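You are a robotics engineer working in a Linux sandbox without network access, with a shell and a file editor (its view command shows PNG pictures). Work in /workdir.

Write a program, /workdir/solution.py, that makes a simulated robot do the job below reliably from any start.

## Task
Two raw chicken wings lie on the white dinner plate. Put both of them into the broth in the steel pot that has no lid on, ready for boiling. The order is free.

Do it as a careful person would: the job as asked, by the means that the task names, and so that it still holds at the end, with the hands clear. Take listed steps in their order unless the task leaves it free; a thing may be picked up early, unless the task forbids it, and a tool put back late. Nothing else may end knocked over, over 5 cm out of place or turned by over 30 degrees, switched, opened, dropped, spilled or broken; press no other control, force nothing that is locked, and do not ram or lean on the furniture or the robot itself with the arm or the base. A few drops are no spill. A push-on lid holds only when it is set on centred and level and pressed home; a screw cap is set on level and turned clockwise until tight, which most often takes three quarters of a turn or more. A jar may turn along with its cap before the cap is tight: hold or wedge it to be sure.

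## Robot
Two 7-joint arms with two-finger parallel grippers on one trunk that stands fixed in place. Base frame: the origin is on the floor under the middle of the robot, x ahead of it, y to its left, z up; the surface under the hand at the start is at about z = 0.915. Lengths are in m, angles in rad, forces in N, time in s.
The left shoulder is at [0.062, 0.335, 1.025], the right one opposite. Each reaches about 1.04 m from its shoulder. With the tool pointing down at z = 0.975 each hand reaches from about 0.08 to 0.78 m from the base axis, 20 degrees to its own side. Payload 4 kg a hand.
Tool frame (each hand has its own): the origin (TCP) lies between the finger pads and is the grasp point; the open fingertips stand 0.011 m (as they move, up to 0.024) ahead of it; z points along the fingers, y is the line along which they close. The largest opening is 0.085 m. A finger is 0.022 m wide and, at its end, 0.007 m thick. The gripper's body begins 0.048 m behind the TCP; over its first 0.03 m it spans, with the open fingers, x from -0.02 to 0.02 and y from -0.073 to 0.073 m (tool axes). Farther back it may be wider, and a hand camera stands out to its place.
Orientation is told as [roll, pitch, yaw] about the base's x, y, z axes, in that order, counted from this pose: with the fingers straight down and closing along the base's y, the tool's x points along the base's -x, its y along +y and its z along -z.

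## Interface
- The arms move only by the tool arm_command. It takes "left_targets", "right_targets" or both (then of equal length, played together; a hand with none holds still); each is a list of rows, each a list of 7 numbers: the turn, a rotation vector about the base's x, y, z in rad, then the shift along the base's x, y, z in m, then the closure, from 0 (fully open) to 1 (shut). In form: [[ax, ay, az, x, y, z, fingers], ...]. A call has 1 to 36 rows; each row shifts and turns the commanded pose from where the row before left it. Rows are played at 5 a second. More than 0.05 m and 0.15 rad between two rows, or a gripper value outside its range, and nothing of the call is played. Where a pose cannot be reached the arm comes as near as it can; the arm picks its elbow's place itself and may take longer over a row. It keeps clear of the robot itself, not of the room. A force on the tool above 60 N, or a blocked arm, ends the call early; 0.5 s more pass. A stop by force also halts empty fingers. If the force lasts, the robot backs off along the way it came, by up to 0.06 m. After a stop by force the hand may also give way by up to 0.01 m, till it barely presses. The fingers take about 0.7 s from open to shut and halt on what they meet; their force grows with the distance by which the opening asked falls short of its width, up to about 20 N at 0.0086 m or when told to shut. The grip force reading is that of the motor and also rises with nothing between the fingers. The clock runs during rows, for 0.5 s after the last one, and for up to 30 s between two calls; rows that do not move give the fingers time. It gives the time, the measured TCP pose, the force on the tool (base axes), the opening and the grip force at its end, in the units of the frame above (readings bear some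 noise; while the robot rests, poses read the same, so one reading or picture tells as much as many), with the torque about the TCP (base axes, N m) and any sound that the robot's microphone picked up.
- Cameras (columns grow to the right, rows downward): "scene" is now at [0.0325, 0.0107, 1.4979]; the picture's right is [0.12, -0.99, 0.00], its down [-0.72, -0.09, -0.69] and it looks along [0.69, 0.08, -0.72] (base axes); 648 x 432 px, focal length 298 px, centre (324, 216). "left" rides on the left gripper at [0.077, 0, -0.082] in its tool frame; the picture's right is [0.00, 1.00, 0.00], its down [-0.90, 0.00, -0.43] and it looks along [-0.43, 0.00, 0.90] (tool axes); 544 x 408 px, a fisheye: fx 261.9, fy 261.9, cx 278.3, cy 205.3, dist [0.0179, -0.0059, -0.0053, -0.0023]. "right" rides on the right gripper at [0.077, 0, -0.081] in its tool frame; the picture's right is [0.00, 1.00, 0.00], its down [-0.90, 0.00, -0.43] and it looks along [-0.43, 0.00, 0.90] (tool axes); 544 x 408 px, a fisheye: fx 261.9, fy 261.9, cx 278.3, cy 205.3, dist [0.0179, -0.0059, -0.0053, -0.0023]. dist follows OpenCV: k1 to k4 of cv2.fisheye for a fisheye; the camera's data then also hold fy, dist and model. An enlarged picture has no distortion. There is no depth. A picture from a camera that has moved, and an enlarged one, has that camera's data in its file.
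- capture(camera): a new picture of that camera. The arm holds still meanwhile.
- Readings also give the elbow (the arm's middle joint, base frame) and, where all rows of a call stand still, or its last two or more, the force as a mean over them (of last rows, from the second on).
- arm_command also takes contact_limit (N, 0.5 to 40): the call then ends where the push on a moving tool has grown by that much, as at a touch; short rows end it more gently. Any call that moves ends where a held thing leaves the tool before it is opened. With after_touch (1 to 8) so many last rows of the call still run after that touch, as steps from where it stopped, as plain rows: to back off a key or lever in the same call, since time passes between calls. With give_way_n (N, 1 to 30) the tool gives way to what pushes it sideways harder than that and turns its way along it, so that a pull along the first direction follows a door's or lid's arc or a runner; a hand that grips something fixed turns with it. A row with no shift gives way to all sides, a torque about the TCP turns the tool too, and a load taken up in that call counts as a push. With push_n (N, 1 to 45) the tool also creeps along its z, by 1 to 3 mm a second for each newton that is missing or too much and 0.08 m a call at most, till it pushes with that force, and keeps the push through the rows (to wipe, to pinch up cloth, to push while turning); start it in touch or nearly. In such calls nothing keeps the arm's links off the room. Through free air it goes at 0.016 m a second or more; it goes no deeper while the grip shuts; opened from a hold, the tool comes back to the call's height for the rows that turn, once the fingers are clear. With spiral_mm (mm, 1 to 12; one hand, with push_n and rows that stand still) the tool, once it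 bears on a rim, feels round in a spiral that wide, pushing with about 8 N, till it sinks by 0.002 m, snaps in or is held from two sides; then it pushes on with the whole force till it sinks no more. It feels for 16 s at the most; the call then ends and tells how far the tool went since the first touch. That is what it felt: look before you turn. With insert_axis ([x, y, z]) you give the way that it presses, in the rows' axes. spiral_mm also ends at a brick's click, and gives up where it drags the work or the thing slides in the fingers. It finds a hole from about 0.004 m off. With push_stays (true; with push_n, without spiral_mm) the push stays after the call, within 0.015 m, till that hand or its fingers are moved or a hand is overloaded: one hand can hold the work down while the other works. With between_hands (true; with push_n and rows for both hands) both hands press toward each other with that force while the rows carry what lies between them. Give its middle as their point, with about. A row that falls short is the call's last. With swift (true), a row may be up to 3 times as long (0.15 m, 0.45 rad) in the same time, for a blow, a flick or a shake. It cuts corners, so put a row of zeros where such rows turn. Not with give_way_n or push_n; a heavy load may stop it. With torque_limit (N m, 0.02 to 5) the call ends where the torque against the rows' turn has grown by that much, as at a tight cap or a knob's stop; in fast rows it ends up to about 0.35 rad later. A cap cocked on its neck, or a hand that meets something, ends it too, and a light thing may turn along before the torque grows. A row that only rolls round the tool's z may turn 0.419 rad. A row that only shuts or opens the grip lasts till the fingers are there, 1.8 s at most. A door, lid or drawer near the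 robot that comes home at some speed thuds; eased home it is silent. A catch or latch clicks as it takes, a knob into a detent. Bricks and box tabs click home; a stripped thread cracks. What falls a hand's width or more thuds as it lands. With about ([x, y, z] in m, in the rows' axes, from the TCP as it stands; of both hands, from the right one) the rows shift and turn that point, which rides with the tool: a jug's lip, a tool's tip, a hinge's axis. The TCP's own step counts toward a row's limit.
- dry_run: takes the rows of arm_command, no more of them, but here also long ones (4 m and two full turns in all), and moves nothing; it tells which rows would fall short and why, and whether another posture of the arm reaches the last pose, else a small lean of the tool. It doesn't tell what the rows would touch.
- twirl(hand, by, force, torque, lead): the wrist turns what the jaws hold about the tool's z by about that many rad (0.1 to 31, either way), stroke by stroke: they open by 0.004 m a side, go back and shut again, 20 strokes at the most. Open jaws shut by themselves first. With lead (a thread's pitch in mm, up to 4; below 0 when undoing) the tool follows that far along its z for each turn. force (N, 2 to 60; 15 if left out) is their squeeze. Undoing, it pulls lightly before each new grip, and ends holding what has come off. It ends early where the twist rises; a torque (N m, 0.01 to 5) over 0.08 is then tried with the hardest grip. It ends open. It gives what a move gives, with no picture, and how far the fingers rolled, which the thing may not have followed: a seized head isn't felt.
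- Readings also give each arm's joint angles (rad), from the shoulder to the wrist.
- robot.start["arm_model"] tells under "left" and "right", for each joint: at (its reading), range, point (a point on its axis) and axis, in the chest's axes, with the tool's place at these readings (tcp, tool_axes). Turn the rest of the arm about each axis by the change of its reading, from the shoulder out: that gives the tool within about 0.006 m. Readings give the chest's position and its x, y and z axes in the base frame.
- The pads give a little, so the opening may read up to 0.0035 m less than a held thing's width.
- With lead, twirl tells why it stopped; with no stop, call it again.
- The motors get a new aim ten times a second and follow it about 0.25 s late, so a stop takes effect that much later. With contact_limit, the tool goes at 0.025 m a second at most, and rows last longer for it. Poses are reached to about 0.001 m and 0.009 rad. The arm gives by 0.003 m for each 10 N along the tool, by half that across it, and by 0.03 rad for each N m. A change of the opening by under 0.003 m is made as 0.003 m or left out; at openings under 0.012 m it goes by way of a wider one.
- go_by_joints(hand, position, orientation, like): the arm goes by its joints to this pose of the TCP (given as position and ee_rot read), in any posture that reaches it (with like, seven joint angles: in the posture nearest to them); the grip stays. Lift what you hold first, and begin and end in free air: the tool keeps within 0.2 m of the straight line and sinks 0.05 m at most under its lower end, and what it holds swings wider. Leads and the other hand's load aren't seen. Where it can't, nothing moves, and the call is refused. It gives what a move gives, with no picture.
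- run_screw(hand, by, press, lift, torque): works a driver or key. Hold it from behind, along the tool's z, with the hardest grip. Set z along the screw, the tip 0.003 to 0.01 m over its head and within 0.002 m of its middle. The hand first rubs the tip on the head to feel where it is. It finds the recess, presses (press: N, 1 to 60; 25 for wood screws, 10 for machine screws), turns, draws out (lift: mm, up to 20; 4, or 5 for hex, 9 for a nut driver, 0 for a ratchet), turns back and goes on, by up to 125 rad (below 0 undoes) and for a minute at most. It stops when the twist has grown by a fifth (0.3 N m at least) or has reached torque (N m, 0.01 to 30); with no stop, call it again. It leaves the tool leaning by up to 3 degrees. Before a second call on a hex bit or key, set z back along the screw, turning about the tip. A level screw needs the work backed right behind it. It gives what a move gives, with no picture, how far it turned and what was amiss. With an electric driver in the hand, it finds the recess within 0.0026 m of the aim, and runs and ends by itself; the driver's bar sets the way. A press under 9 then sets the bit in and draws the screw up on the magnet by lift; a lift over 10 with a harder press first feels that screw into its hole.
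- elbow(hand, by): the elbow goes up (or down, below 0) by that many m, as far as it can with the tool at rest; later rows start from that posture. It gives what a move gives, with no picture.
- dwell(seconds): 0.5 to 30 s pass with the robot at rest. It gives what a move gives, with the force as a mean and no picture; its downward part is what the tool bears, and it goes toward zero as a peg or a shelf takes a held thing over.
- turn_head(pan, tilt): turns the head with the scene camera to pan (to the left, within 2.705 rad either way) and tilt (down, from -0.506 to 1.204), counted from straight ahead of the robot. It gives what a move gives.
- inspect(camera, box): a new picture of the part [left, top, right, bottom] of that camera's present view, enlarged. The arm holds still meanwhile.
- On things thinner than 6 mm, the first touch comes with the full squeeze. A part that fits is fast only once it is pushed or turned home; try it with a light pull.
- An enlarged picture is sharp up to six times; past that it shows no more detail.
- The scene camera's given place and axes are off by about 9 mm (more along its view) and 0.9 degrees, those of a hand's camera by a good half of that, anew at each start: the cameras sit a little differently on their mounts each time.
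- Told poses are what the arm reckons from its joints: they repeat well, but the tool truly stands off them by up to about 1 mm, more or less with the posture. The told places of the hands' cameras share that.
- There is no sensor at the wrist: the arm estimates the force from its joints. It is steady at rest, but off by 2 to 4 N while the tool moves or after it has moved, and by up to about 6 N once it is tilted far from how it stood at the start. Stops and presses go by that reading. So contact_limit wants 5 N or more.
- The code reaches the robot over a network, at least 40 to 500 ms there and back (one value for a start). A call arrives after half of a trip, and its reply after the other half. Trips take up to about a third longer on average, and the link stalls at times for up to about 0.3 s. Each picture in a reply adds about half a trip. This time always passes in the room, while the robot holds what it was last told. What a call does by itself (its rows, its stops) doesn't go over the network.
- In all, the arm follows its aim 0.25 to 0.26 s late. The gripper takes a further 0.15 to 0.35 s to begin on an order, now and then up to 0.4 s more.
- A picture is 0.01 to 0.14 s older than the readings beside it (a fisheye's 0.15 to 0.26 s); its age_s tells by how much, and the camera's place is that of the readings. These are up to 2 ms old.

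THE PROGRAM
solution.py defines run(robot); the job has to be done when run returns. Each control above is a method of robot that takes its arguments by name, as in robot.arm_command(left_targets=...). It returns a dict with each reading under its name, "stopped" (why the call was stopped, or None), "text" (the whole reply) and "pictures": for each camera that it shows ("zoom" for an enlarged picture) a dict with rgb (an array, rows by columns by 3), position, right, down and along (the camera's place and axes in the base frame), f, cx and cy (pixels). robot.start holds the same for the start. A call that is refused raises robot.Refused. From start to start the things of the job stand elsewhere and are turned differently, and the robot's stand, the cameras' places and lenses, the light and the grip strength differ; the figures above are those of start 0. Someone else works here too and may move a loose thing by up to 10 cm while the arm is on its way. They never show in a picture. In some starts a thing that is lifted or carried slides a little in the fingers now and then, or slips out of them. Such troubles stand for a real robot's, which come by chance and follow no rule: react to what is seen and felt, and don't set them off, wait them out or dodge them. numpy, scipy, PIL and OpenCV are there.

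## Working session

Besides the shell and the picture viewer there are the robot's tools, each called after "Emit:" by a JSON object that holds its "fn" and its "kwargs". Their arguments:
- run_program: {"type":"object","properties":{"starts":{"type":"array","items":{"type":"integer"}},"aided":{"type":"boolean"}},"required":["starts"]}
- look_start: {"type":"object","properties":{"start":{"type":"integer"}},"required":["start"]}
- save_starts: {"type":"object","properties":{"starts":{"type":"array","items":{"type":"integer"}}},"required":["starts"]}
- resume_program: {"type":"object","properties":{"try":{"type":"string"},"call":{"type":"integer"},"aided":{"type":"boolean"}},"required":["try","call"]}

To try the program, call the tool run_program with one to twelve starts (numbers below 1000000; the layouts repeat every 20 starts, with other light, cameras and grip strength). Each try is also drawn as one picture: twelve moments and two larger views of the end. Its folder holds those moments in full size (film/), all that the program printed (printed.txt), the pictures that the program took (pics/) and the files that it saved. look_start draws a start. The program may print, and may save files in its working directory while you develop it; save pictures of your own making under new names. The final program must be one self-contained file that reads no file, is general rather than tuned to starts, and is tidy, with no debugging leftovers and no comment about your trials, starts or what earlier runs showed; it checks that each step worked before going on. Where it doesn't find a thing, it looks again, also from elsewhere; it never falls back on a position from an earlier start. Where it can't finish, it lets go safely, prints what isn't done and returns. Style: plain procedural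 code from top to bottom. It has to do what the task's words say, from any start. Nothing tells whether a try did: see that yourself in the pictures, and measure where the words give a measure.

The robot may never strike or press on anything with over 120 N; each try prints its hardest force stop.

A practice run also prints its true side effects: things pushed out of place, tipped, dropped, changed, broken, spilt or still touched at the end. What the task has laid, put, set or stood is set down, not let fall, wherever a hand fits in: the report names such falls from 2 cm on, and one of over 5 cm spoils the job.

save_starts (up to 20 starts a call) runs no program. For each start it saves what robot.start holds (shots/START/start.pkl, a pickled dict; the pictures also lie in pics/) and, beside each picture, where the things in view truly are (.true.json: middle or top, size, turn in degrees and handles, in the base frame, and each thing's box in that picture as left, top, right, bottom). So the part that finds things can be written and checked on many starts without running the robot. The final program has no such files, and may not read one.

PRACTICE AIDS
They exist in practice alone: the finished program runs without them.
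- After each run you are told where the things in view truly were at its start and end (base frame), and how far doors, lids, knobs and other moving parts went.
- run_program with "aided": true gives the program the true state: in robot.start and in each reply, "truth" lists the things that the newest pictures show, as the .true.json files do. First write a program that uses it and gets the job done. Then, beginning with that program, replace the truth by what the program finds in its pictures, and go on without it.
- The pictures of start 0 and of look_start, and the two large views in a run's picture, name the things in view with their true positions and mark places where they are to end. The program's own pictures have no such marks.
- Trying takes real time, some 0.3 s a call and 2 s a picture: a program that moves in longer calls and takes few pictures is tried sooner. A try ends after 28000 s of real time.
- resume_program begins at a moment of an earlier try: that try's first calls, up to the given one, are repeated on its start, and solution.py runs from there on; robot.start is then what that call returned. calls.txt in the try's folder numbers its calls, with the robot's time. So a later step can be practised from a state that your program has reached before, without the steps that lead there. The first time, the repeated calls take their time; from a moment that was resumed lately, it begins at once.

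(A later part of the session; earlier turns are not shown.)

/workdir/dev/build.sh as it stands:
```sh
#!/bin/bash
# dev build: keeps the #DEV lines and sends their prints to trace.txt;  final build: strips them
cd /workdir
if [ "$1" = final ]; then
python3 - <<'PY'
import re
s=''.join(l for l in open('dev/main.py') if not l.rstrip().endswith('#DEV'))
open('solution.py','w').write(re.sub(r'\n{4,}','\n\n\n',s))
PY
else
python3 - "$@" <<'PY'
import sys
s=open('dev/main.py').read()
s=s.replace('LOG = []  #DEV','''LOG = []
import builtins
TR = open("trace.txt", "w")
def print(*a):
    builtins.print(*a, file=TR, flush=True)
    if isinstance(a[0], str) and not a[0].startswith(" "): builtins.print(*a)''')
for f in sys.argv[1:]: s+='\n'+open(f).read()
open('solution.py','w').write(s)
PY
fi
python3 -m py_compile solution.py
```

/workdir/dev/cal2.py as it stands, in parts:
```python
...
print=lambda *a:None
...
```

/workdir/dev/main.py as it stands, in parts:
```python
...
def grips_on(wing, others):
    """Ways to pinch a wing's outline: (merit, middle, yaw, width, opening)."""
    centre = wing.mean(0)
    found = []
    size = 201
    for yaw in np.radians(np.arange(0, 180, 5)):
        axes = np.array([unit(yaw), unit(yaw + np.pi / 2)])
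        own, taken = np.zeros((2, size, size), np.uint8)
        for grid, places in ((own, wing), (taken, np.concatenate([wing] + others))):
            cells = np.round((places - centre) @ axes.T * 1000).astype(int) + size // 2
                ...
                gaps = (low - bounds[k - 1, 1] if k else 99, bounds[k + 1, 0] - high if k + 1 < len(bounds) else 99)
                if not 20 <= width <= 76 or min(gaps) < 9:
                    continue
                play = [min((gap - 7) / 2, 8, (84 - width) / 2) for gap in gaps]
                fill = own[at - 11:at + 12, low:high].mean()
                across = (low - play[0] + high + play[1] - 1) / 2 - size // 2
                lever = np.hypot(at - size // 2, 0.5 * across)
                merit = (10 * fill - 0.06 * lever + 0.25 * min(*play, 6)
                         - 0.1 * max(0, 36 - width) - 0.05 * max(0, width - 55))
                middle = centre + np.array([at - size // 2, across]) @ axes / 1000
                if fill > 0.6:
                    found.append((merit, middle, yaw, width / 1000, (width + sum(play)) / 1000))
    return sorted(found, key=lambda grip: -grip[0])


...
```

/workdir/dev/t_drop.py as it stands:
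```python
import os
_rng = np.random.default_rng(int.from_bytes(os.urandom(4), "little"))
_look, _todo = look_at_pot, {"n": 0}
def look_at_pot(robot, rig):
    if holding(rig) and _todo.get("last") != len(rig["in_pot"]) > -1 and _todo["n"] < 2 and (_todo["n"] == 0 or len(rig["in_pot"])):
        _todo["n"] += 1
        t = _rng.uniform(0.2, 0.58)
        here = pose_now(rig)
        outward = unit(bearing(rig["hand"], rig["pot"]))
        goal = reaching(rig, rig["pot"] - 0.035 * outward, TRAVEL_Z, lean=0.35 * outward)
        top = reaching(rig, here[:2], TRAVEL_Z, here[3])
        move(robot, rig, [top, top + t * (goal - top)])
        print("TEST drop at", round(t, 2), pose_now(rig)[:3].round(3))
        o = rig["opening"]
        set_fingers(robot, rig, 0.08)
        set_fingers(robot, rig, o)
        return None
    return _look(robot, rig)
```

View /workdir/dev/o.png

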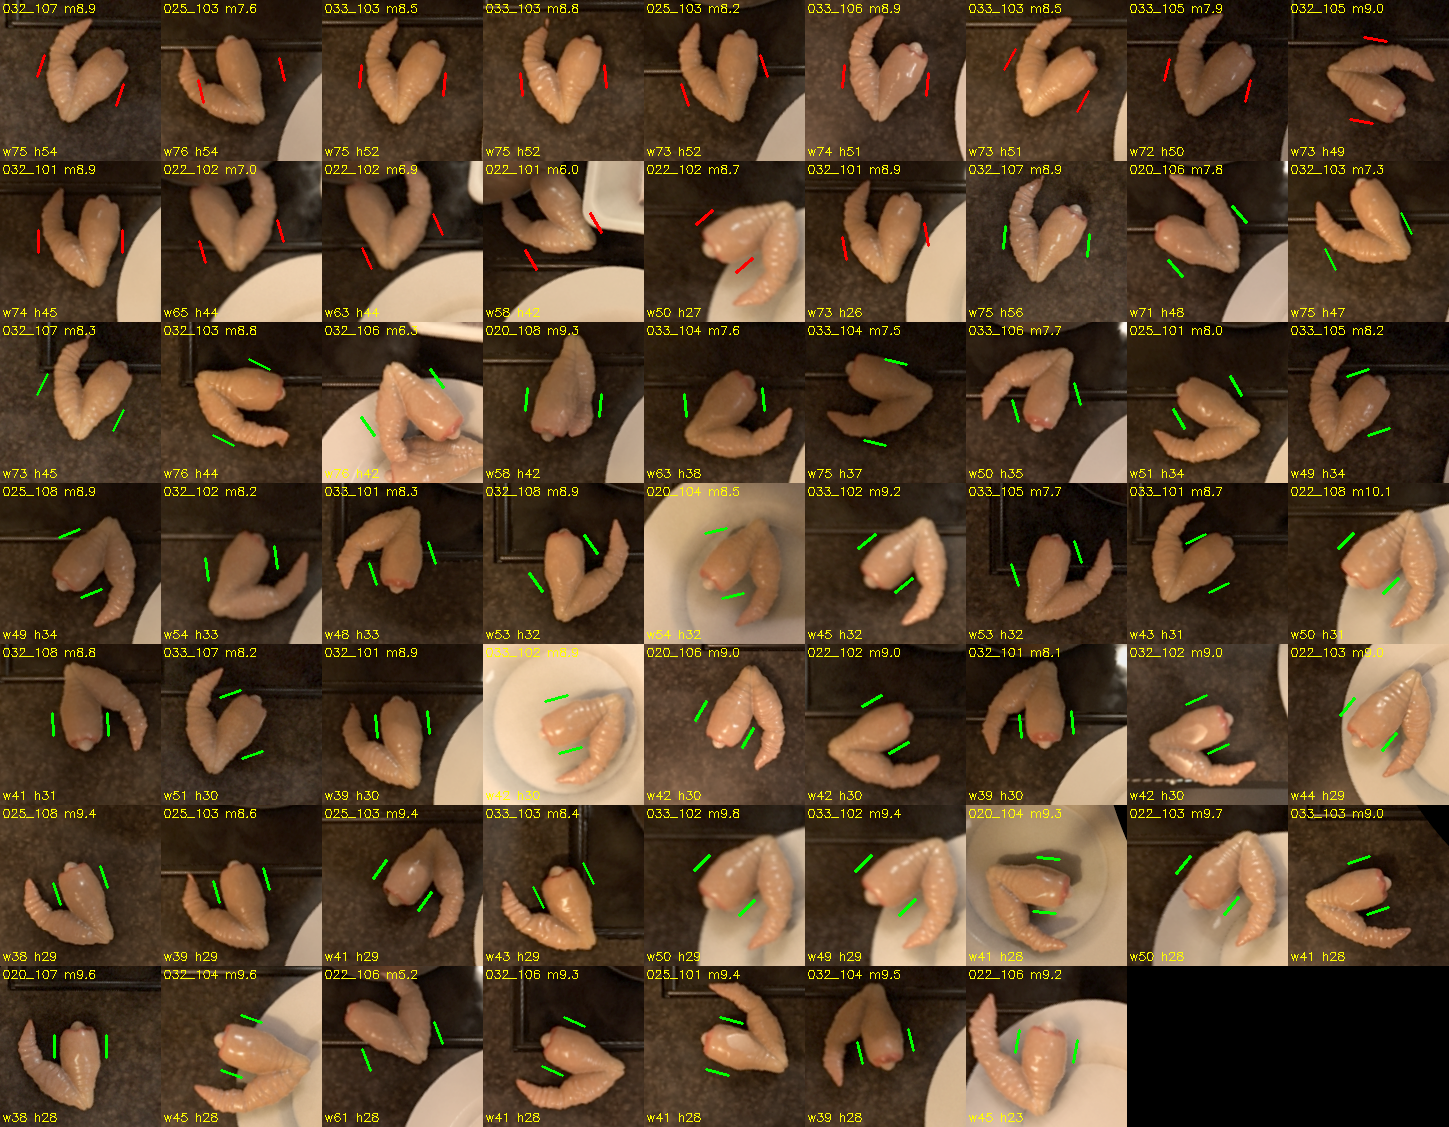

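```bash
cd /workdir && python3 - <<'EOF'
s=open('dev/main.py').read()
s=s.replace('- 0.05 * max(0, width - 55))','- 0.18 * max(0, width - 57))')
s=s.replace('''    """Ways to pinch a wing's outline: (merit, middle, yaw, width, opening)."""''','''    """Ways to pinch a wing's outline: (merit, middle, yaw, width, opening). Wide grips rank low,
    since a spread wing folds up between the fingers and slips out."""''')
open('dev/main.py','w').write(s)
EOF
python3 - <<'EOF'
import pickle,glob,numpy as np,time
def load(f):
    g={'print':lambda *a:None}; exec(open(f).read(),g); return g
A=load('dev/main_v3.py'); B=load('dev/main.py')
for G in (A,B): G['pose_now']=lambda rig: rig['pose']
n=same=0; W=[]
for f in sorted(glob.glob('runs/0[23]*/log.pkl')):
    if f[5:8] not in ('022','025','032','033'): continue
    for p,rig,pose in pickle.load(open(f,'rb'))[:12]:
        if rig.get('white') is None or abs(pose[2]-1.07)>0.005: continue
        rig=dict(rig,pose=pose); pic=A['corrected'](p,rig['camera_error'])
        w,o=A['nearest_wing'](pic,rig,pose[:2]); w2,o2=B['nearest_wing'](pic,rig,pose[:2])
        if w is None: continue
        a=A['plan_grasp'](rig,w,o); b=B['plan_grasp'](rig,w2,o2)
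        n+=1; same+=np.allclose(a['pose'],b['pose']); W.append(round(b['width']*1000))
        if not np.allclose(a['pose'],b['pose']): print(f,a['pose'].round(3),a['width'],b['pose'].round(3),b['width'])
print(n,same,W)
EOF
dev/build.sh dev/t_drop.py
```

```text
runs/022_start102/log.pkl [ 0.405 -0.032  0.958  1.658  0.     0.   ] 0.065 [ 0.406 -0.06   0.953  1.745  0.     0.   ] 0.057
runs/022_start104/log.pkl [ 0.412 -0.089  0.958  1.484  0.     0.   ] 0.069 [ 0.412 -0.118  0.953  1.745  0.     0.   ] 0.055
runs/022_start105/log.pkl [ 0.393 -0.039  0.951  2.443  0.     0.   ] 0.061 [ 0.397 -0.043  0.952  2.356  0.     0.   ] 0.06
runs/022_start107/log.pkl [ 0.397 -0.14   0.95   4.276  0.     0.   ] 0.065 [ 0.398 -0.147  0.953  4.451  0.     0.   ] 0.057
runs/032_start105/log.pkl [ 0.387 -0.056  0.944  1.92   0.     0.   ] 0.069 [ 0.388 -0.052  0.944  1.833  0.     0.   ] 0.064
runs/032_start106/log.pkl [0.474 0.01  0.96  0.524 0.    0.   ] 0.076 [0.476 0.009 0.96  0.436 0.    0.   ] 0.075
runs/032_start107/log.pkl [ 0.394 -0.114  0.945  2.269  0.     0.   ] 0.059 [ 0.4   -0.119  0.948  2.356  0.     0.   ] 0.057
runs/033_start103/log.pkl [ 0.405 -0.02   0.952  1.92   0.     0.   ] 0.06 [ 0.408 -0.025  0.953  2.007  0.     0.   ] 0.057
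64 56 [42, 56, 41, 57, 41, 57, 43, 55, 42, 60, 42, 61, 43, 57, 43, 56, 42, 57, 42, 56, 42, 56, 42, 56, 42, 55, 41, 56, 42, 56, 42, 57, 42, 56, 41, 56, 42, 56, 43, 56, 42, 64, 42, 75, 42, 57, 43, 57, 43, 56, 42, 58, 42, 57, 41, 56, 41, 56, 42, 57, 43, 60, 42, 57]
```

Emit:
{"fn": "run_program", "kwargs": {"starts": [101,102,103,104,105,106,107,108]}}

```text
start 101: the program ran to its end; ended at 275 s after 151 calls; force stops 0; side effects: none; picture: runs/034_start101/film.png
truly, at the start (base frame, m): chicken wing middle [0.414, -0.12, 0.938]; stock pot middle [0.68, 0.033, 1.003], turned -90.0 degrees; chicken wing middle [0.317, -0.122, 0.936]; dinner plate middle [0.36, -0.12, 0.927], turned -90.0 degrees; salt canister lid middle [0.789, 0.327, 1.06], turned -28.0 degrees; trivet middle [0.62, 0.64, 0.924], turned -90.0 degrees; red salt canister middle [0.789, 0.327, 0.989], turned -28.0 degrees
truly, at the end (base frame, m): stock pot middle [0.68, 0.033, 1.003], turned -90.0 degrees; dinner plate middle [0.353, -0.126, 0.927], turned -86.0 degrees; foam meat tray middle [0.636, -0.288, 0.938], turned -93.0 degrees; salt canister lid middle [0.789, 0.327, 1.06], turned -28.0 degrees; soaked meat pad middle [0.632, -0.29, 0.923], its own corners [[0.568, -0.153, 0.921], [0.55, -0.411, 0.921], [0.689, -0.424, 0.926], [0.711, -0.17, 0.924]], 100% lying open
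truly, parts that move: top pantry drawers pan drawer slides from 0 (shut) to 475 (open) mm: 0 at the start, 0 to 0 on the way, 0 at the end; left rear knob turns from 180 (shut) to 0 (open) degrees: 180 at the start, 180 to 180 on the way, 180 at the end; left front knob turns from 180 (shut) to 0 (open) degrees: 180 at the start, 180 to 180 on the way, 180 at the end; middle pantry drawers pan drawer slides from 0 (shut) to 475 (open) mm: 0 at the start, 0 to 0 on the way, 0 at the end; timer start button slides from 0 (shut) to 4 (open) mm: -0 at the start, -0 to -0 on the way, -0 at the end
TEST drop at 0.56 [ 0.507 -0.016  1.2  ]
TEST drop at 0.4 [0.534 0.086 1.2  ]
Both wings lie in the broth.

start 102: the program ran to its end; ended at 226 s after 128 calls; force stops 0; side effects: none; picture: runs/034_start102/film.png
truly, at the start (base frame, m): chicken wing middle [0.414, -0.07, 0.938]; stock pot middle [0.68, 0.083, 1.003], turned -90.0 degrees; chicken wing middle [0.317, -0.072, 0.936]; dinner plate middle [0.36, -0.07, 0.927], turned -90.0 degrees; salt canister lid middle [0.789, 0.377, 1.06], turned -28.0 degrees; red salt canister middle [0.789, 0.377, 0.989], turned -28.0 degrees
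truly, at the end (base frame, m): stock pot middle [0.68, 0.083, 1.003], turned -90.0 degrees; salt canister lid middle [0.789, 0.377, 1.06], turned -28.0 degrees; foam meat tray middle [0.623, -0.231, 0.938], turned -97.0 degrees; soaked meat pad middle [0.622, -0.233, 0.922], its own corners [[0.566, -0.091, 0.921], [0.529, -0.347, 0.921], [0.669, -0.37, 0.928], [0.708, -0.118, 0.925]], 100% lying open; dinner plate middle [0.36, -0.07, 0.927], turned -90.0 degrees
truly, parts that move: top pantry drawers pan drawer slides from 0 (shut) to 475 (open) mm: 0 at the start, 0 to 0 on the way, 0 at the end; left rear knob turns from 180 (shut) to 0 (open) degrees: 180 at the start, 180 to 180 on the way, 180 at the end; left front knob turns from 180 (shut) to 0 (open) degrees: 180 at the start, 180 to 180 on the way, 180 at the end; middle pantry drawers pan drawer slides from 0 (shut) to 475 (open) mm: 0 at the start, 0 to 0 on the way, 0 at the end; timer start button slides from 0 (shut) to 4 (open) mm: -0 at the start, -0 to -0 on the way, -0 at the end
TEST drop at 0.41 [0.456 0.008 1.2  ]
TEST drop at 0.34 [ 0.458 -0.013  1.2  ]
Both wings lie in the broth.

start 103: the program ran to its end; ended at 370 s after 174 calls; force stops 1, the hardest at 60 N; side effects: none; picture: runs/034_start103/film.png
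truly, at the start (base frame, m): chicken wing middle [0.414, -0.02, 0.938]; stock pot middle [0.68, 0.133, 1.003], turned -90.0 degrees; chicken wing middle [0.317, -0.022, 0.936]; foam meat tray middle [0.623, -0.181, 0.938], turned -97.0 degrees; soaked meat pad middle [0.622, -0.183, 0.922], its own corners [[0.566, -0.041, 0.921], [0.529, -0.297, 0.921], [0.669, -0.32, 0.928], [0.708, -0.068, 0.925]], 100% lying open; dinner plate middle [0.36, -0.02, 0.927], turned -90.0 degrees; tongs middle [0.656, -0.545, 0.93], turned 0.0 degrees; salt canister lid middle [0.789, 0.427, 1.06], turned -28.0 degrees; top pantry drawers pan drawer middle [0.447, -0.08, 0.782], slid to 0.0 (shut 0.0, open 0.475)
truly, at the end (base frame, m): stock pot middle [0.68, 0.133, 1.003], turned -90.0 degrees; salt canister lid middle [0.789, 0.427, 1.06], turned -28.0 degrees; tongs middle [0.656, -0.545, 0.93], turned 0.0 degrees; dinner plate middle [0.36, -0.02, 0.927], turned -90.0 degrees
truly, parts that move: top pantry drawers pan drawer slides from 0 (shut) to 475 (open) mm: 0 at the start, 0 to 0 on the way, 0 at the end; left rear knob turns from 180 (shut) to 0 (open) degrees: 180 at the start, 180 to 180 on the way, 180 at the end; left front knob turns from 180 (shut) to 0 (open) degrees: 180 at the start, 180 to 180 on the way, 180 at the end; middle pantry drawers pan drawer slides from 0 (shut) to 475 (open) mm: 0 at the start, 0 to 0 on the way, 0 at the end; timer start button slides from 0 (shut) to 4 (open) mm: -0 at the start, -0 to -0 on the way, -0 at the end
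TEST drop at 0.52 [0.493 0.074 1.201]
TEST drop at 0.48 [0.584 0.254 1.2  ]
Both wings lie in the broth.

start 104: the program ran to its end; ended at 281 s after 144 calls; force stops 0; side effects: none; picture: runs/034_start104/film.png
truly, at the start (base frame, m): chicken wing middle [0.414, -0.12, 0.938]; stock pot middle [0.68, 0.033, 1.003], turned -90.0 degrees; chicken wing middle [0.317, -0.122, 0.936]; dinner plate middle [0.36, -0.12, 0.927], turned -90.0 degrees; salt canister lid middle [0.789, 0.327, 1.06], turned -28.0 degrees; trivet middle [0.62, 0.64, 0.924], turned -90.0 degrees; red salt canister middle [0.789, 0.327, 0.989], turned -28.0 degrees
truly, at the end (base frame, m): stock pot middle [0.68, 0.033, 1.003], turned -90.0 degrees; dinner plate middle [0.36, -0.12, 0.927], turned -90.0 degrees; foam meat tray middle [0.623, -0.281, 0.938], turned -97.0 degrees; soaked meat pad middle [0.622, -0.283, 0.922], its own corners [[0.566, -0.141, 0.921], [0.529, -0.397, 0.921], [0.669, -0.42, 0.928], [0.708, -0.168, 0.925]], 100% lying open; salt canister lid middle [0.789, 0.327, 1.06], turned -28.0 degrees
truly, parts that move: top pantry drawers pan drawer slides from 0 (shut) to 475 (open) mm: 0 at the start, 0 to 0 on the way, 0 at the end; left rear knob turns from 180 (shut) to 0 (open) degrees: 180 at the start, 180 to 180 on the way, 180 at the end; left front knob turns from 180 (shut) to 0 (open) degrees: 180 at the start, 180 to 180 on the way, 180 at the end; timer start button slides from 0 (shut) to 4 (open) mm: -0 at the start, -0 to -0 on the way, -0 at the end; middle pantry drawers pan drawer slides from 0 (shut) to 475 (open) mm: 0 at the start, 0 to 0 on the way, 0 at the end
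TEST drop at 0.39 [ 0.45  -0.044  1.2  ]
TEST drop at 0.4 [ 0.48  -0.058  1.2  ]
Both wings lie in the broth.

start 105: the program ran to its end; ended at 315 s after 143 calls; force stops 0; side effects: none; picture: runs/034_start105/film.png
truly, at the start (base frame, m): chicken wing middle [0.414, -0.07, 0.938]; stock pot middle [0.68, 0.083, 1.003], turned -90.0 degrees; chicken wing middle [0.317, -0.072, 0.936]; dinner plate middle [0.36, -0.07, 0.927], turned -90.0 degrees; foam meat tray middle [0.623, -0.231, 0.938], turned -97.0 degrees; soaked meat pad middle [0.622, -0.233, 0.922], its own corners [[0.566, -0.091, 0.921], [0.529, -0.347, 0.921], [0.669, -0.37, 0.928], [0.708, -0.118, 0.925]], 100% lying open; top pantry drawers pan drawer middle [0.447, -0.13, 0.782], slid to 0.0 (shut 0.0, open 0.475); tongs middle [0.656, -0.595, 0.93], turned 0.0 degrees
truly, at the end (base frame, m): stock pot middle [0.68, 0.083, 1.003], turned -90.0 degrees; salt canister lid middle [0.789, 0.377, 1.06], turned -28.0 degrees; foam meat tray middle [0.62, -0.234, 0.938], turned -100.0 degrees; soaked meat pad middle [0.618, -0.236, 0.923], its own corners [[0.568, -0.092, 0.921], [0.521, -0.346, 0.921], [0.66, -0.375, 0.928], [0.708, -0.124, 0.926]], 100% lying open; dinner plate middle [0.36, -0.07, 0.927], turned -90.0 degrees
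truly, parts that move: top pantry drawers pan drawer slides from 0 (shut) to 475 (open) mm: 0 at the start, 0 to 0 on the way, 0 at the end; left rear knob turns from 180 (shut) to 0 (open) degrees: 180 at the start, 180 to 180 on the way, 180 at the end; left front knob turns from 180 (shut) to 0 (open) degrees: 180 at the start, 180 to 180 on the way, 180 at the end; middle pantry drawers pan drawer slides from 0 (shut) to 475 (open) mm: 0 at the start, 0 to 0 on the way, 0 at the end; timer start button slides from 0 (shut) to 4 (open) mm: -0 at the start, -0 to -0 on the way, -0 at the end
TEST drop at 0.48 [0.481 0.02  1.2  ]
TEST drop at 0.25 [0.497 0.099 1.2  ]
Both wings lie in the broth.

start 106: the program ran to its end; ended at 307 s after 184 calls; force stops 0; side effects: none; picture: runs/034_start106/film.png
truly, at the start (base frame, m): chicken wing middle [0.414, -0.02, 0.938]; stock pot middle [0.68, 0.133, 1.003], turned -90.0 degrees; chicken wing middle [0.317, -0.022, 0.936]; foam meat tray middle [0.623, -0.181, 0.938], turned -97.0 degrees; soaked meat pad middle [0.622, -0.183, 0.922], its own corners [[0.566, -0.041, 0.921], [0.529, -0.297, 0.921], [0.669, -0.32, 0.928], [0.708, -0.068, 0.925]], 100% lying open; dinner plate middle [0.36, -0.02, 0.927], turned -90.0 degrees; tongs middle [0.656, -0.545, 0.93], turned 0.0 degrees; salt canister lid middle [0.789, 0.427, 1.06], turned -28.0 degrees; top pantry drawers pan drawer middle [0.447, -0.08, 0.782], slid to 0.0 (shut 0.0, open 0.475)
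truly, at the end (base frame, m): stock pot middle [0.68, 0.133, 1.003], turned -90.0 degrees; chicken wing middle [0.512, 0.281, 0.929]; salt canister lid middle [0.789, 0.427, 1.06], turned -28.0 degrees; dinner plate middle [0.36, -0.02, 0.927], turned -90.0 degrees; tongs middle [0.656, -0.545, 0.93], turned 0.0 degrees
truly, parts that move: top pantry drawers pan drawer slides from 0 (shut) to 475 (open) mm: 0 at the start, 0 to 0 on the way, 0 at the end; left rear knob turns from 180 (shut) to 0 (open) degrees: 180 at the start, 180 to 180 on the way, 180 at the end; left front knob turns from 180 (shut) to 0 (open) degrees: 180 at the start, 180 to 180 on the way, 180 at the end; middle pantry drawers pan drawer slides from 0 (shut) to 475 (open) mm: 0 at the start, 0 to 0 on the way, 0 at the end; timer start button slides from 0 (shut) to 4 (open) mm: -0 at the start, -0 to -0 on the way, -0 at the end
TEST drop at 0.43 [0.465 0.059 1.201]
TEST drop at 0.2 [0.483 0.132 1.199]
Not done: only 1 of the two wings could be seen in the broth.

start 107: the program ran to its end; ended at 428 s after 206 calls; force stops 0; side effects: none; picture: runs/034_start107/film.png
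truly, at the start (base frame, m): chicken wing middle [0.414, -0.12, 0.938]; stock pot middle [0.68, 0.033, 1.003], turned -90.0 degrees; chicken wing middle [0.317, -0.122, 0.936]; salt canister lid middle [0.789, 0.327, 1.06], turned -28.0 degrees; red salt canister middle [0.789, 0.327, 0.989], turned -28.0 degrees; dinner plate middle [0.36, -0.12, 0.927], turned -90.0 degrees; trivet middle [0.62, 0.64, 0.924], turned -90.0 degrees; blue ceramic salt pig middle [0.895, 0.341, 0.996], turned -90.0 degrees
truly, at the end (base frame, m): stock pot middle [0.68, 0.033, 1.003], turned -90.0 degrees; chicken wing middle [0.572, 0.133, 0.929]; dinner plate middle [0.36, -0.12, 0.927], turned -90.0 degrees; foam meat tray middle [0.6, -0.25, 0.938], turned -101.0 degrees; soaked meat pad middle [0.598, -0.252, 0.923], its own corners [[0.551, -0.107, 0.921], [0.499, -0.36, 0.921], [0.637, -0.392, 0.927], [0.69, -0.142, 0.925]], 100% lying open; salt canister lid middle [0.789, 0.327, 1.06], turned -28.0 degrees
truly, parts that move: top pantry drawers pan drawer slides from 0 (shut) to 475 (open) mm: 0 at the start, 0 to 0 on the way, 0 at the end; left rear knob turns from 180 (shut) to 0 (open) degrees: 180 at the start, 180 to 180 on the way, 180 at the end; left front knob turns from 180 (shut) to 0 (open) degrees: 180 at the start, 180 to 180 on the way, 180 at the end; middle pantry drawers pan drawer slides from 0 (shut) to 475 (open) mm: 0 at the start, 0 to 0 on the way, 0 at the end; timer start button slides from 0 (shut) to 4 (open) mm: -0 at the start, -0 to -0 on the way, -0 at the end
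TEST drop at 0.48 [ 0.483 -0.03   1.2  ]
TEST drop at 0.27 [0.516 0.123 1.199]
Not done: only 1 of the two wings could be seen in the broth.

start 108: the program ran to its end; ended at 268 s after 127 calls; force stops 0; side effects: none; picture: runs/034_start108/film.png
truly, at the start (base frame, m): chicken wing middle [0.414, -0.07, 0.938]; stock pot middle [0.68, 0.083, 1.003], turned -90.0 degrees; chicken wing middle [0.317, -0.072, 0.936]; dinner plate middle [0.36, -0.07, 0.927], turned -90.0 degrees; foam meat tray middle [0.623, -0.231, 0.938], turned -97.0 degrees; soaked meat pad middle [0.622, -0.233, 0.922], its own corners [[0.566, -0.091, 0.921], [0.529, -0.347, 0.921], [0.669, -0.37, 0.928], [0.708, -0.118, 0.925]], 100% lying open; top pantry drawers pan drawer middle [0.447, -0.13, 0.782], slid to 0.0 (shut 0.0, open 0.475); salt canister lid middle [0.789, 0.377, 1.06], turned -28.0 degrees; tongs middle [0.656, -0.595, 0.93], turned 0.0 degrees; red salt canister middle [0.789, 0.377, 0.989], turned -28.0 degrees
truly, at the end (base frame, m): stock pot middle [0.68, 0.083, 1.003], turned -90.0 degrees; salt canister lid middle [0.789, 0.377, 1.06], turned -28.0 degrees; foam meat tray middle [0.623, -0.231, 0.938], turned -97.0 degrees; soaked meat pad middle [0.622, -0.233, 0.922], its own corners [[0.566, -0.091, 0.921], [0.529, -0.347, 0.921], [0.669, -0.37, 0.928], [0.708, -0.118, 0.925]], 100% lying open; dinner plate middle [0.36, -0.07, 0.927], turned -90.0 degrees
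truly, parts that move: top pantry drawers pan drawer slides from 0 (shut) to 475 (open) mm: 0 at the start, 0 to 0 on the way, 0 at the end; left rear knob turns from 180 (shut) to 0 (open) degrees: 180 at the start, 180 to 180 on the way, 180 at the end; left front knob turns from 180 (shut) to 0 (open) degrees: 180 at the start, 180 to 180 on the way, 180 at the end; middle pantry drawers pan drawer slides from 0 (shut) to 475 (open) mm: 0 at the start, 0 to 0 on the way, 0 at the end; timer start button slides from 0 (shut) to 4 (open) mm: -0 at the start, -0 to -0 on the way, -0 at the end
TEST drop at 0.22 [ 0.396 -0.024  1.2  ]
TEST drop at 0.47 [0.49  0.006 1.2  ]
Both wings lie in the broth.
```

```bash
cd /workdir && python3 dev/summ.py 034 | sed -E 's/slide \[ ?([-0-9.]+) +([-0-9.]+)[^]]*\]/sl(\1,\2)/g; s/heard., .thud.\)\]//g; s/TEST drop at [^]]*\]/DROP/g' | cut -c1-700
```

```text
034_start101 274.8 pot[] g(0.326,-0.101)>(0.324,-0.095) DROP  pot[] g(0.415,-0.117)>(0.413,-0.117) touch0.95 pot[51] g(0.53,-0.111)  sl(0.553,-0.102) [-0.057 0.057] touch0.977  sl(0.525,-0.052) [-0.069 0.04 ] touch0.96  sl(0.514,-0.049) [-0.057 0.057] g(0.49,0.004)  sl(0.495,0.02) [-0.057 0.057] touch0.951 g(0.475,0.103) DROP  pot[49] g(0.418,0.207)>(0.416,0.209) touch0.95 pot[50, 42] Both win
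034_start102 226.1 pot[] g(0.327,-0.055)>(0.323,-0.052) DROP  pot[] g(0.411,-0.045)>(0.411,-0.039) touch0.948 pot[35] g(0.424,0.034)>(0.42,0.034) touch0.948 g(0.358,-0.066)>(0.359,-0.067) DROP  pot[36] g(0.331,-0.016)>(0.335,-0.013) touch0.947 pot[35, 43] Both win
034_start103 369.8 pot[] g(0.324,0.003)>(0.325,-0.002) DROP  pot[] g(0.415,-0.018)>(0.414,-0.017) touch0.95 pot[42] g(0.484,0.119)  sl(0.502,0.067) [0. 0.08]  sl(0.508,0.179) [-0.057 0.057] touch0.954  stopped in row 10 (left hand): the force on the tool passed g(0.542,0.266)  sl(0.531,0.229) [-0.04 0.069] touch0.958 g(0.514,0.332)>(0.5,0.319)  sl(0.517,0.251) [-0.021 0.077] g(0.522,0.355)>(0.523,0.36) DROP heard', 'thud'), ('stops  pot[41] g(0.548,0.332)  sl(0.547,0.247) [-0.021 0.077] g(0.482,0.367)>(0.487,0.367) touch0.949 pot[50, 42] Both win
034_start104 280.4 pot[] g(0.327,-0.1)>(0.324,-0.1) DROP  pot[] g(0.411,-0.09)>(0.408,-0.091) touch0.949 pot[32] g(0.366,-0.011)>(0.364,-0.013) touch0.951 g(0.367,-0.123)>(0.369,-0.125) DROP  pot[32]  sl(0.488,-0.027) [-0.04 0.069] g(0.468,0.063)  sl(0.494,0.022) [-0.04 0.069] g(0.469,0.123) touch0.95 pot[50, 32] Both win
034_start105 315.2 pot[] g(0.323,-0.045)>(0.325,-0.05) DROP  pot[] g(0.411,-0.065)>(0.414,-0.068) touch0.95 pot[39] g(0.522,-0.023)  sl(0.528,-0.037) [-0.04 0.069] touch0.953 g(0.522,-0.031)  sl(0.53,-0.031) [-0.021 0.077] g(0.49,0.047)  sl(0.495,0.046) [-0.04 0.069] g(0.478,0.084)  sl(0.494,0.057) [-0.057 0.057] g(0.485,0.068)  sl(0.493,0.066) [-0.021 0.077] g(0.483,0.113) DROP  pot[39] g(0.431,0.213) touch0.946 pot[41, 39] Both win
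034_start106 306.8 pot[] g(0.327,-0.002)>(0.325,-0.002) DROP  pot[] g(0.416,-0.02)>(0.415,-0.019) touch0.95 pot[39]  sl(0.523,-0.012) [-0.04 0.069] touch0.98  sl(0.514,0.035) [-0.04 0.069] g(0.479,0.14) DROP  pot[40] g(0.474,0.208)  sl(0.504,0.163) [-0.04 0.069] touch0.957 g(0.472,0.271)>(0.47,0.268)  sl(0.491,0.19) [-0.021 0.077] g(0.512,0.265)>(0.517,0.262)>(0.513,0.266)>(0.514,0.266)>(0.513,0.265)>(0.512,0.265)>(0.513,0.266)>(0.513,0.264) Not done
034_start107 428.0 pot[] g(0.325,-0.098)>(0.327,-0.102) DROP  pot[] g(0.414,-0.116)>(0.413,-0.116) touch0.95 pot[41]  sl(0.53,-0.09) [-0.04 0.069] touch0.949  sl(0.511,-0.052) [-0.04 0.069] touch0.968 g(0.495,0.003)  sl(0.495,-0.) [-0.04 0.069] touch0.969 g(0.494,-0.004)  sl(0.507,-0.044) [-0.021 0.077]  sl(0.511,0.064) [-0.057 0.057] touch0.968 g(0.462,0.065)  sl(0.488,0.056) [-0.04 0.069] touch0.957 g(0.468,0.151) DROP  pot[41]  sl(0.509,0.075) [-0.057 0.057] touch0.96  sl(0.509,0.076) [-0.04 0.069] touch0.957  sl(0.51,0.087) [-0.04 0.069] touch0.952  sl(0.515,0.099) [-0.04 0.069] touch0.957  sl(0.52,0.11) [-0.021 0.077] touch0.957  sl(0.528,0.125) [-0.021 0.077] touch0.955  sl(0.534,0.135
034_start108 268.0 pot[] g(0.328,-0.056)>(0.325,-0.055) DROP  pot[] g(0.331,0.032)>(0.332,0.031) touch0.971 g(0.423,-0.048)>(0.42,-0.05) slide t124.8 z0.97 (0.0314, 10.9)->(0.0301, 11.5) touch0.951 pot[42] g(0.347,-0.076)>(0.346,-0.074) DROP  pot[43]  sl(0.52,-0.026) [-0.04 0.069] g(0.464,0.115) touch0.951 pot[84] Both win
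```

```bash
cd /workdir && ls && ls runs | tail -20 && cat dev/build.sh && wc -l dev/main.py && sed -n 1,330p dev/main.py
```

```text
__pycache__
dev
pics
runs
shots
solution.py
start0
032_start105
032_start106
032_start107
032_start108
033_start101
033_start102
033_start103
033_start104
033_start105
033_start106
033_start107
033_start108
034_start101
034_start102
034_start103
034_start104
034_start105
034_start106
034_start107
034_start108
#!/bin/bash
# dev build: keeps the #DEV lines and sends their prints to trace.txt;  final build: strips them
cd /workdir
if [ "$1" = final ]; then
python3 - <<'PY'
import re
s=''.join(l for l in open('dev/main.py') if not l.rstrip().endswith('#DEV'))
open('solution.py','w').write(re.sub(r'\n{4,}','\n\n\n',s))
PY
else
python3 - "$@" <<'PY'
import sys
s=open('dev/main.py').read()
s=s.replace('LOG = []  #DEV','''LOG = []
import builtins
TR = open("trace.txt", "w")
def print(*a):
    builtins.print(*a, file=TR, flush=True)
    if isinstance(a[0], str) and not a[0].startswith(" "): builtins.print(*a)''')
for f in sys.argv[1:]: s+='\n'+open(f).read()
open('solution.py','w').write(s)
PY
fi
python3 -m py_compile solution.py
848 dev/main.py
"""Put the two chicken wings from the dinner plate into the broth of the open pot.

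A pose is [x, y, z, yaw, lean_x, lean_y]: the TCP, the turn about the fingers, and the angle
by which the fingers point away from straight down, toward the base's x and y.
"""
import cv2
import numpy as np
from scipy import ndimage
from scipy.spatial import KDTree
from scipy.spatial.transform import Rotation
import pickle  #DEV
LOG = []  #DEV
np.set_printoptions(suppress=True, linewidth=200)  #DEV

# Sizes of the things (m); heights are in the base frame.
COUNTER_Z = 0.915
PLATE_R, PLATE_Z = 0.134, 0.939
PLATE_PROFILE = ([0.070, 0.090, PLATE_R, PLATE_R + 0.001], [0.922, 0.936, 0.940, COUNTER_Z])
POT_INNER_R, POT_OUTER_R, POT_HANDLE_R = 0.113, 0.128, 0.165
POT_FLOOR_Z, POT_RIM_Z = 0.922, 1.090
TRAY_RIM_Z = 0.960
WING_Z = 0.938
WING_AREA = 0.0040

# The robot.
SIDE = {"left": 1, "right": -1}
UPPER_ARM, FOREARM, WRIST_TO_TCP = 0.420, 0.314, 0.310
FULL_OPENING = 0.085
FINGER_WIDTH, FINGER_THICKNESS = 0.022, 0.007
ELBOW_UP = [0.0, 0.1, 0.0, 1.1, 0.0, 1.9, 0.0]
TRAVEL_Z = 1.20
GRIP_FORCE = 13.0
FAIR_GRIP_MERIT = 7.0
MOST_ROUNDS = 16

# Outer points of knuckles, hand camera, rear box, wrist module and wrist, in tool axes.
HAND_POINTS = np.array(
    [(x, s * y, z) for s in (1, -1) for x, y, z in [
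        (0.02, 0.062, -0.02), (-0.02, 0.062, -0.02), (0.02, 0.075, -0.05), (-0.02, 0.075, -0.05),
        (0.02, 0.075, -0.09), (-0.02, 0.075, -0.09), (0.092, 0.018, -0.065), (0.107, 0.018, -0.09),
        (-0.062, 0.02, -0.06), (-0.062, 0.02, -0.10), (0.085, 0.045, -0.12), (0.085, 0.045, -0.15)]]
    + [(0.045 * np.cos(a), 0.045 * np.sin(a), z)
       for a in np.arange(8) * np.pi / 4 for z in (-0.12, -0.16, -0.20, -0.24)])


# ---------------------------------------------------------------- geometry

def unit(angle):
    return np.array([np.cos(angle), np.sin(angle)])


def norm(vectors):
    return np.linalg.norm(vectors, axis=-1)


def toward(start, end):
    """The level unit vector from one place to another."""
    return (end[:2] - start[:2]) / norm(end[:2] - start[:2])


def shoulder(hand):
    return np.array([0.06, 0.33 * SIDE[hand], 1.025])


def bearing(hand, place):
    """Direction from the shoulder to a place."""
    dx, dy = np.asarray(place)[:2] - shoulder(hand)[:2]
    return np.arctan2(dy, dx)


def turn_of(pose):
    return Rotation.from_rotvec([pose[5], -pose[4], 0]) * Rotation.from_euler("z", pose[3])


def to_base(pose, points):
    """Points given in tool axes, in the base frame."""
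    return pose[:3] + turn_of(pose).apply(np.asarray(points) * [-1, 1, -1])


def backward(pose):
    """The change of a pose for each metre that the hand draws back along its fingers."""
    return np.r_[to_base(pose, [0, 0, -1]) - pose[:3], 0, 0, 0]


def pose_now(rig):
    hand, state = rig["hand"], rig["state"]
    position = np.array(state[hand + "_position"])
    turn = Rotation.from_euler("xyz", state[hand + "_ee_rot"])
    along = turn.apply([0, 0, -1])
    lean = along[:2] / np.sinc(np.arccos(min(1.0, -along[2])) / np.pi)
    yaw = (Rotation.from_rotvec([lean[1], -lean[0], 0]).inv() * turn).as_rotvec()[2]
    outward = bearing(hand, position)
    return np.r_[position, outward + (yaw - outward) % (2 * np.pi), lean]


def reaching(rig, xy, z, yaw=None, lean=(0.0, 0.0)):
    """The pose at a place, leaning outward as much more as the arm needs to get there.
    Without a yaw the hand camera is on the far side."""
    outward = bearing(rig["hand"], xy)
    pose = np.r_[xy, z, outward + np.pi if yaw is None else yaw, lean]
    for _ in range(45):
        span = to_base(pose, [0, 0, -WRIST_TO_TCP]) - shoulder(rig["hand"])
        length = norm(span)
        if length < 0.70:
            inner = np.arccos((FOREARM ** 2 + length ** 2 - UPPER_ARM ** 2) / (2 * FOREARM * length))
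            bend = np.arcsin(span[2] / length) - inner + np.pi / 2 - pose[4:] @ unit(outward)
            if bend < 1.9:
                break
        pose[4:] += 0.02 * unit(outward)
    return pose


def fingertips(opening):
    """Corners of the two fingertips in tool axes; they stand out farther as they close."""
    ahead = 0.024 - 1.8 * opening ** 2
    return np.array([(x, s * (opening / 2 + y), ahead) for s in (1, -1)
                     for x in (-FINGER_WIDTH / 2, FINGER_WIDTH / 2) for y in (0, FINGER_THICKNESS)])


def room_beside_pot(rig, pose):
    """How far the hand stays from the outside of the pot, wherever its handles point."""
    points = to_base(pose, np.r_[HAND_POINTS, fingertips(FULL_OPENING)])
    radius = np.where(points[:, 2] > POT_RIM_Z - 0.06, POT_HANDLE_R, POT_OUTER_R)
    return np.maximum(norm(points[:, :2] - rig["pot"]) - radius, points[:, 2] - POT_RIM_Z).min()


# ---------------------------------------------------------------- motion

def move(robot, rig, poses, step=0.035, **options):
    """Go through the poses with the present finger order. Tells whether the last was reached."""
    at, rows = pose_now(rig), []
    closure = float(np.clip(1 - rig["opening"] / FULL_OPENING, 0, 1))
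    for goal in poses:
        count = int(np.ceil(max(norm((goal - at)[:3]) / step, norm((goal - at)[3:]) / 0.12, 1)))
        change = (goal - at) / count
        for _ in range(count):
            turn = (turn_of(at + change) * turn_of(at).inv()).as_rotvec()
            rows.append([*turn.tolist(), *change[:3].tolist(), closure])
            at = at + change
    for first in range(0, len(rows), 36):
        targets = {rig["hand"] + "_targets": rows[first:first + 36]}
        rig["state"] = robot.arm_command(**targets, **options)
        note(rig, "move")  #DEV
        if rig["state"]["stopped"] or "out of reach" in rig["state"]["text"]:
            return False
    return norm(pose_now(rig)[:3] - at[:3]) < 0.01


def set_fingers(robot, rig, opening):
    rig["opening"] = float(np.clip(opening, 0, FULL_OPENING))
    row = [0, 0, 0, 0, 0, 0, 1 - rig["opening"] / FULL_OPENING]
    rig["state"] = robot.arm_command(**{rig["hand"] + "_targets": [row]})
    note(rig, "fingers")  #DEV


def travel(robot, rig, goal):
    """Go to a pose in free air: straight if the way is short or high and clear of the pot, else over it."""
    here = pose_now(rig)
    line = [here + t * (goal - here) for t in np.linspace(0, 1, 15)]
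    least = np.clip(min(room_beside_pot(rig, here), room_beside_pot(rig, goal)) - 0.003, 0, 0.03)
    short_or_high = norm((goal - here)[:2]) < 0.17 or min(here[2], goal[2]) > POT_RIM_Z + 0.045
    if short_or_high and min(room_beside_pot(rig, pose) for pose in line) >= least:
        return move(robot, rig, [goal])
    above = [reaching(rig, pose[:2], max(pose[2], TRAVEL_Z), pose[3], pose[4:]) for pose in (here, goal)]
    return move(robot, rig, above + [goal])


def park(robot, rig, hand):
    """Bring a hand up and out to its side, out of the head camera's view."""
    shift = np.array([0.34, 0.40 * SIDE[hand], 1.22]) - rig["state"][hand + "_position"]
    count = int(norm(shift) / 0.035) + 1
    row = [0, 0, 0, *(shift / count).tolist(), 0]
    rig["state"] = robot.arm_command(**{hand + "_targets": [row] * count})


def grip_reading(rig):
    return rig["state"][rig["hand"] + "_opening"], rig["state"][rig["hand"] + "_finger_force"]


def holding(rig):
    opening, force = grip_reading(rig)
    return opening > 0.012 and force > 2.5


def squeeze(robot, rig):
    """Close on soft meat step by step until the grip is firm. Tells whether something is held."""
    for _ in range(8):
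        opening, force = grip_reading(rig)
        if force > 0.8 * GRIP_FORCE or rig["opening"] < 0.013:
            break
        set_fingers(robot, rig, rig["opening"] - max(0.003, 0.0009 * (GRIP_FORCE - force)))
    return holding(rig)


# ---------------------------------------------------------------- pictures

def camera_axes(picture):
    return np.array([picture["right"], picture["down"], picture["along"]])


def corrected(picture, error):
    """A hand camera's picture with its mounting error (shift in its axes, roll) taken out."""
    axes = camera_axes(picture)
    right, down, _ = Rotation.from_rotvec([0, 0, error[3]]).as_matrix() @ axes
    return dict(picture, position=picture["position"] + error[:3] @ axes, right=right, down=down)


def hand_picture(robot, rig):
    LOG.append(robot.capture(camera=rig["hand"])["pictures"][rig["hand"]]); LOG[-1] = (LOG[-1], dict(rig, state=None), pose_now(rig)); return corrected(LOG[-1][0], rig["camera_error"])  #DEV
    picture = robot.capture(camera=rig["hand"])["pictures"][rig["hand"]]
    return corrected(picture, rig["camera_error"])


def project(picture, points):
    """Column, row and depth at which points of the base frame show."""
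    x, y, z = np.moveaxis((points - picture["position"]) @ camera_axes(picture).T, -1, 0)
    if picture.get("model") == "fisheye":
        radius = np.hypot(x, y) + 1e-9
        angle = np.arctan2(radius, z)
        scale = angle * np.polyval([*picture["dist"][::-1], 1], angle ** 2) / radius
    else:
        scale = 1 / np.maximum(z, 1e-3)
    return (picture["cx"] + picture["f"] * x * scale,
            picture["cy"] + picture.get("fy", picture["f"]) * y * scale, z)


def top_view(picture, centre, half, z, pitch):
    """The picture laid onto the level plane at height z: colours, places and what is in view."""
    steps = np.arange(-round(half / pitch), round(half / pitch) + 1) * pitch
    xy = np.dstack(np.meshgrid(centre[0] + steps, centre[1] + steps, indexing="ij"))
    col, row, depth = project(picture, np.dstack([xy, np.full(xy.shape[:2], z)]))
    height, width = picture["rgb"].shape[:2]
    seen = (depth > 0.02) & (col > 1) & (col < width - 2) & (row > 1) & (row < height - 2)
    rgb = cv2.remap(picture["rgb"].astype(np.float32), col.astype(np.float32), row.astype(np.float32),
                    cv2.INTER_LINEAR)
    return rgb, xy, seen


def disc(radius):
    return cv2.getStructuringElement(cv2.MORPH_ELLIPSE, (2 * round(radius) + 1,) * 2)


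def find_rings(picture, centre, half, z, radii, pitch):
    """Level circles with edges between the two radii, best first: (score, centre, colour inside)."""
    rgb, xy, seen = top_view(picture, centre, half, z, pitch)
    along_x, along_y = np.gradient(cv2.GaussianBlur(np.log(rgb.mean(2) + 10), (0, 0), 1.0))
    edges = (along_x + 1j * along_y) ** 2
    edges *= ndimage.binary_erosion(seen, iterations=3) / (np.abs(edges) + 0.03 ** 2)
    steps = np.arange(-int(radii[1] / pitch) - 1, int(radii[1] / pitch) + 2) * pitch
    offset = steps[:, None] + 1j * steps
    ring = ((abs(offset) >= radii[0]) & (abs(offset) <= radii[1])) * np.exp(2j * np.angle(offset))
    ring /= np.abs(ring).sum()
    score = sum(cv2.filter2D(part(edges), -1, part(ring), borderType=cv2.BORDER_CONSTANT)
                for part in (np.real, np.imag))
    rings = []
    for peak in map(tuple, np.argwhere((score == ndimage.maximum_filter(score, 31)) & (score > 0.2))):
        inside = seen & (abs(norm(xy - xy[peak]) - 0.7 * radii[0]) < 0.2 * radii[0])
        if inside.any():
            rings.append((score[peak], xy[peak], np.median(rgb[inside], axis=0)))
    return sorted(rings, key=lambda found: -found[0])


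def find_plate(picture, centre, half, pitch):
    """Centre and colour of the bright round plate, or None."""
    radii = (PLATE_R - 2 * pitch, PLATE_R + 2 * pitch)
    for score, xy, colour in find_rings(picture, centre, half, PLATE_Z, radii, pitch):
        print("   plate ring", round(score, 2), xy.round(3), colour.round())  #DEV
        if score > 0.4 and colour.mean() > 1.5 * np.percentile(picture["rgb"], 35):
            return xy, colour
    return None


def find_pot(picture, centre, half, pitch, white):
    """Centre of the open pot's rim, or None. It is dark inside, where a lid would be light."""
    for score, xy, colour in find_rings(picture, centre, half, POT_RIM_Z, (POT_INNER_R, POT_OUTER_R + 0.001), pitch):
        print("   pot ring", round(score, 2), xy.round(3), round(colour.mean() / white.mean(), 2))  #DEV
        if score > 0.28 and colour.mean() < 0.45 * white.mean():
            return xy
    return None


def fit_camera_error(picture, pose, opening):
    """The hand camera's mounting error, from the outline of the dark fingertips against the plate,
    and how well that outline fits (1 at best)."""
    inner, outer, edge = opening / 2, opening / 2 + FINGER_THICKNESS, FINGER_WIDTH / 2
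    tip = fingertips(opening)[0, 2]
    outline = [((edge, inner, tip), (-edge, inner, tip), (0, -0.7, 0.4)),
               ((edge, inner, tip), (edge, outer, tip), (0.5, 0, 0.7)),
               ((edge, outer, tip), (edge, outer, tip - 0.012), (0, 0.8, 0))]
    points = np.concatenate([np.linspace(start, end, 8)[1:-1] for start, end, _ in outline])
    outward = np.repeat([direction for _, _, direction in outline], 6, axis=0)
    points, outward = (np.r_[half, half * [1, -1, 1]] for half in (points, outward))
    red = cv2.GaussianBlur(picture["rgb"][..., 0].astype(np.float32), (0, 0), 0.7)
    bright = np.clip((red / np.percentile(red, 90) - 0.3) / 0.4, 0, 1)
    best = np.zeros(4)
    for step, count, rolls, margin in ((0.0015, 15, (0,), 0.002), (0.0005, 6, np.arange(-6, 7) * 0.005, 0.001)):
        shifts = best[:3] + (np.indices([2 * count + 1] * 3).reshape(3, -1).T - count) * step
        best_contrast = -np.inf
        for roll in rolls:
            rolled = corrected(picture, np.array([0, 0, 0, roll]))
            values = []
            for side in (margin, -margin):
                samples = to_base(pose, points + side * outward) - (shifts @ camera_axes(picture))[:, None]
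                col, row, _ = project(rolled, samples)
                values.append(ndimage.map_coordinates(bright, [row, col], order=1))
            contrast = (values[0] - values[1]).mean(1)
            if contrast.max() > best_contrast:
                best, best_contrast = np.r_[shifts[contrast.argmax()], roll], contrast.max()
    print("   camera", (best * 1000).round(1), round(best_contrast, 2))  #DEV
    return best, best_contrast


def patches(mask, pitch, least_area):
    """The connected parts of a mask that are large enough."""
    labels, count = ndimage.label(mask)
    sizes = np.bincount(labels.ravel())
    return [labels == k for k in range(1, count + 1) if sizes[k] * pitch ** 2 >= least_area]


def find_wings(picture, rig, centre, half):
    """The places that each wing outside the pot covers. A wing is redder than the plate. Beside the
    plate it also has to be yellower than the meat tray's pad and to stand out from the dark counter."""
    pitch = 0.001
    rgb, xy, seen = top_view(picture, centre, half, WING_Z, pitch)
    red, green, blue = np.moveaxis(np.log((cv2.GaussianBlur(rgb, (0, 0), 1.2) + 3) / (rig["white"] + 3)), -1, 0)
    redness, yellowness = red - green, cv2.GaussianBlur(green - blue, (0, 0), 3)
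    plate = norm(xy - rig["plate"]) < PLATE_R + 0.003
    for z in np.linspace(WING_Z, POT_RIM_Z, 8):
        share = (z - WING_Z) / (picture["position"][2] - WING_Z)
        seen &= norm(xy + share * (picture["position"][:2] - xy) - rig["pot"]) > POT_OUTER_R
```

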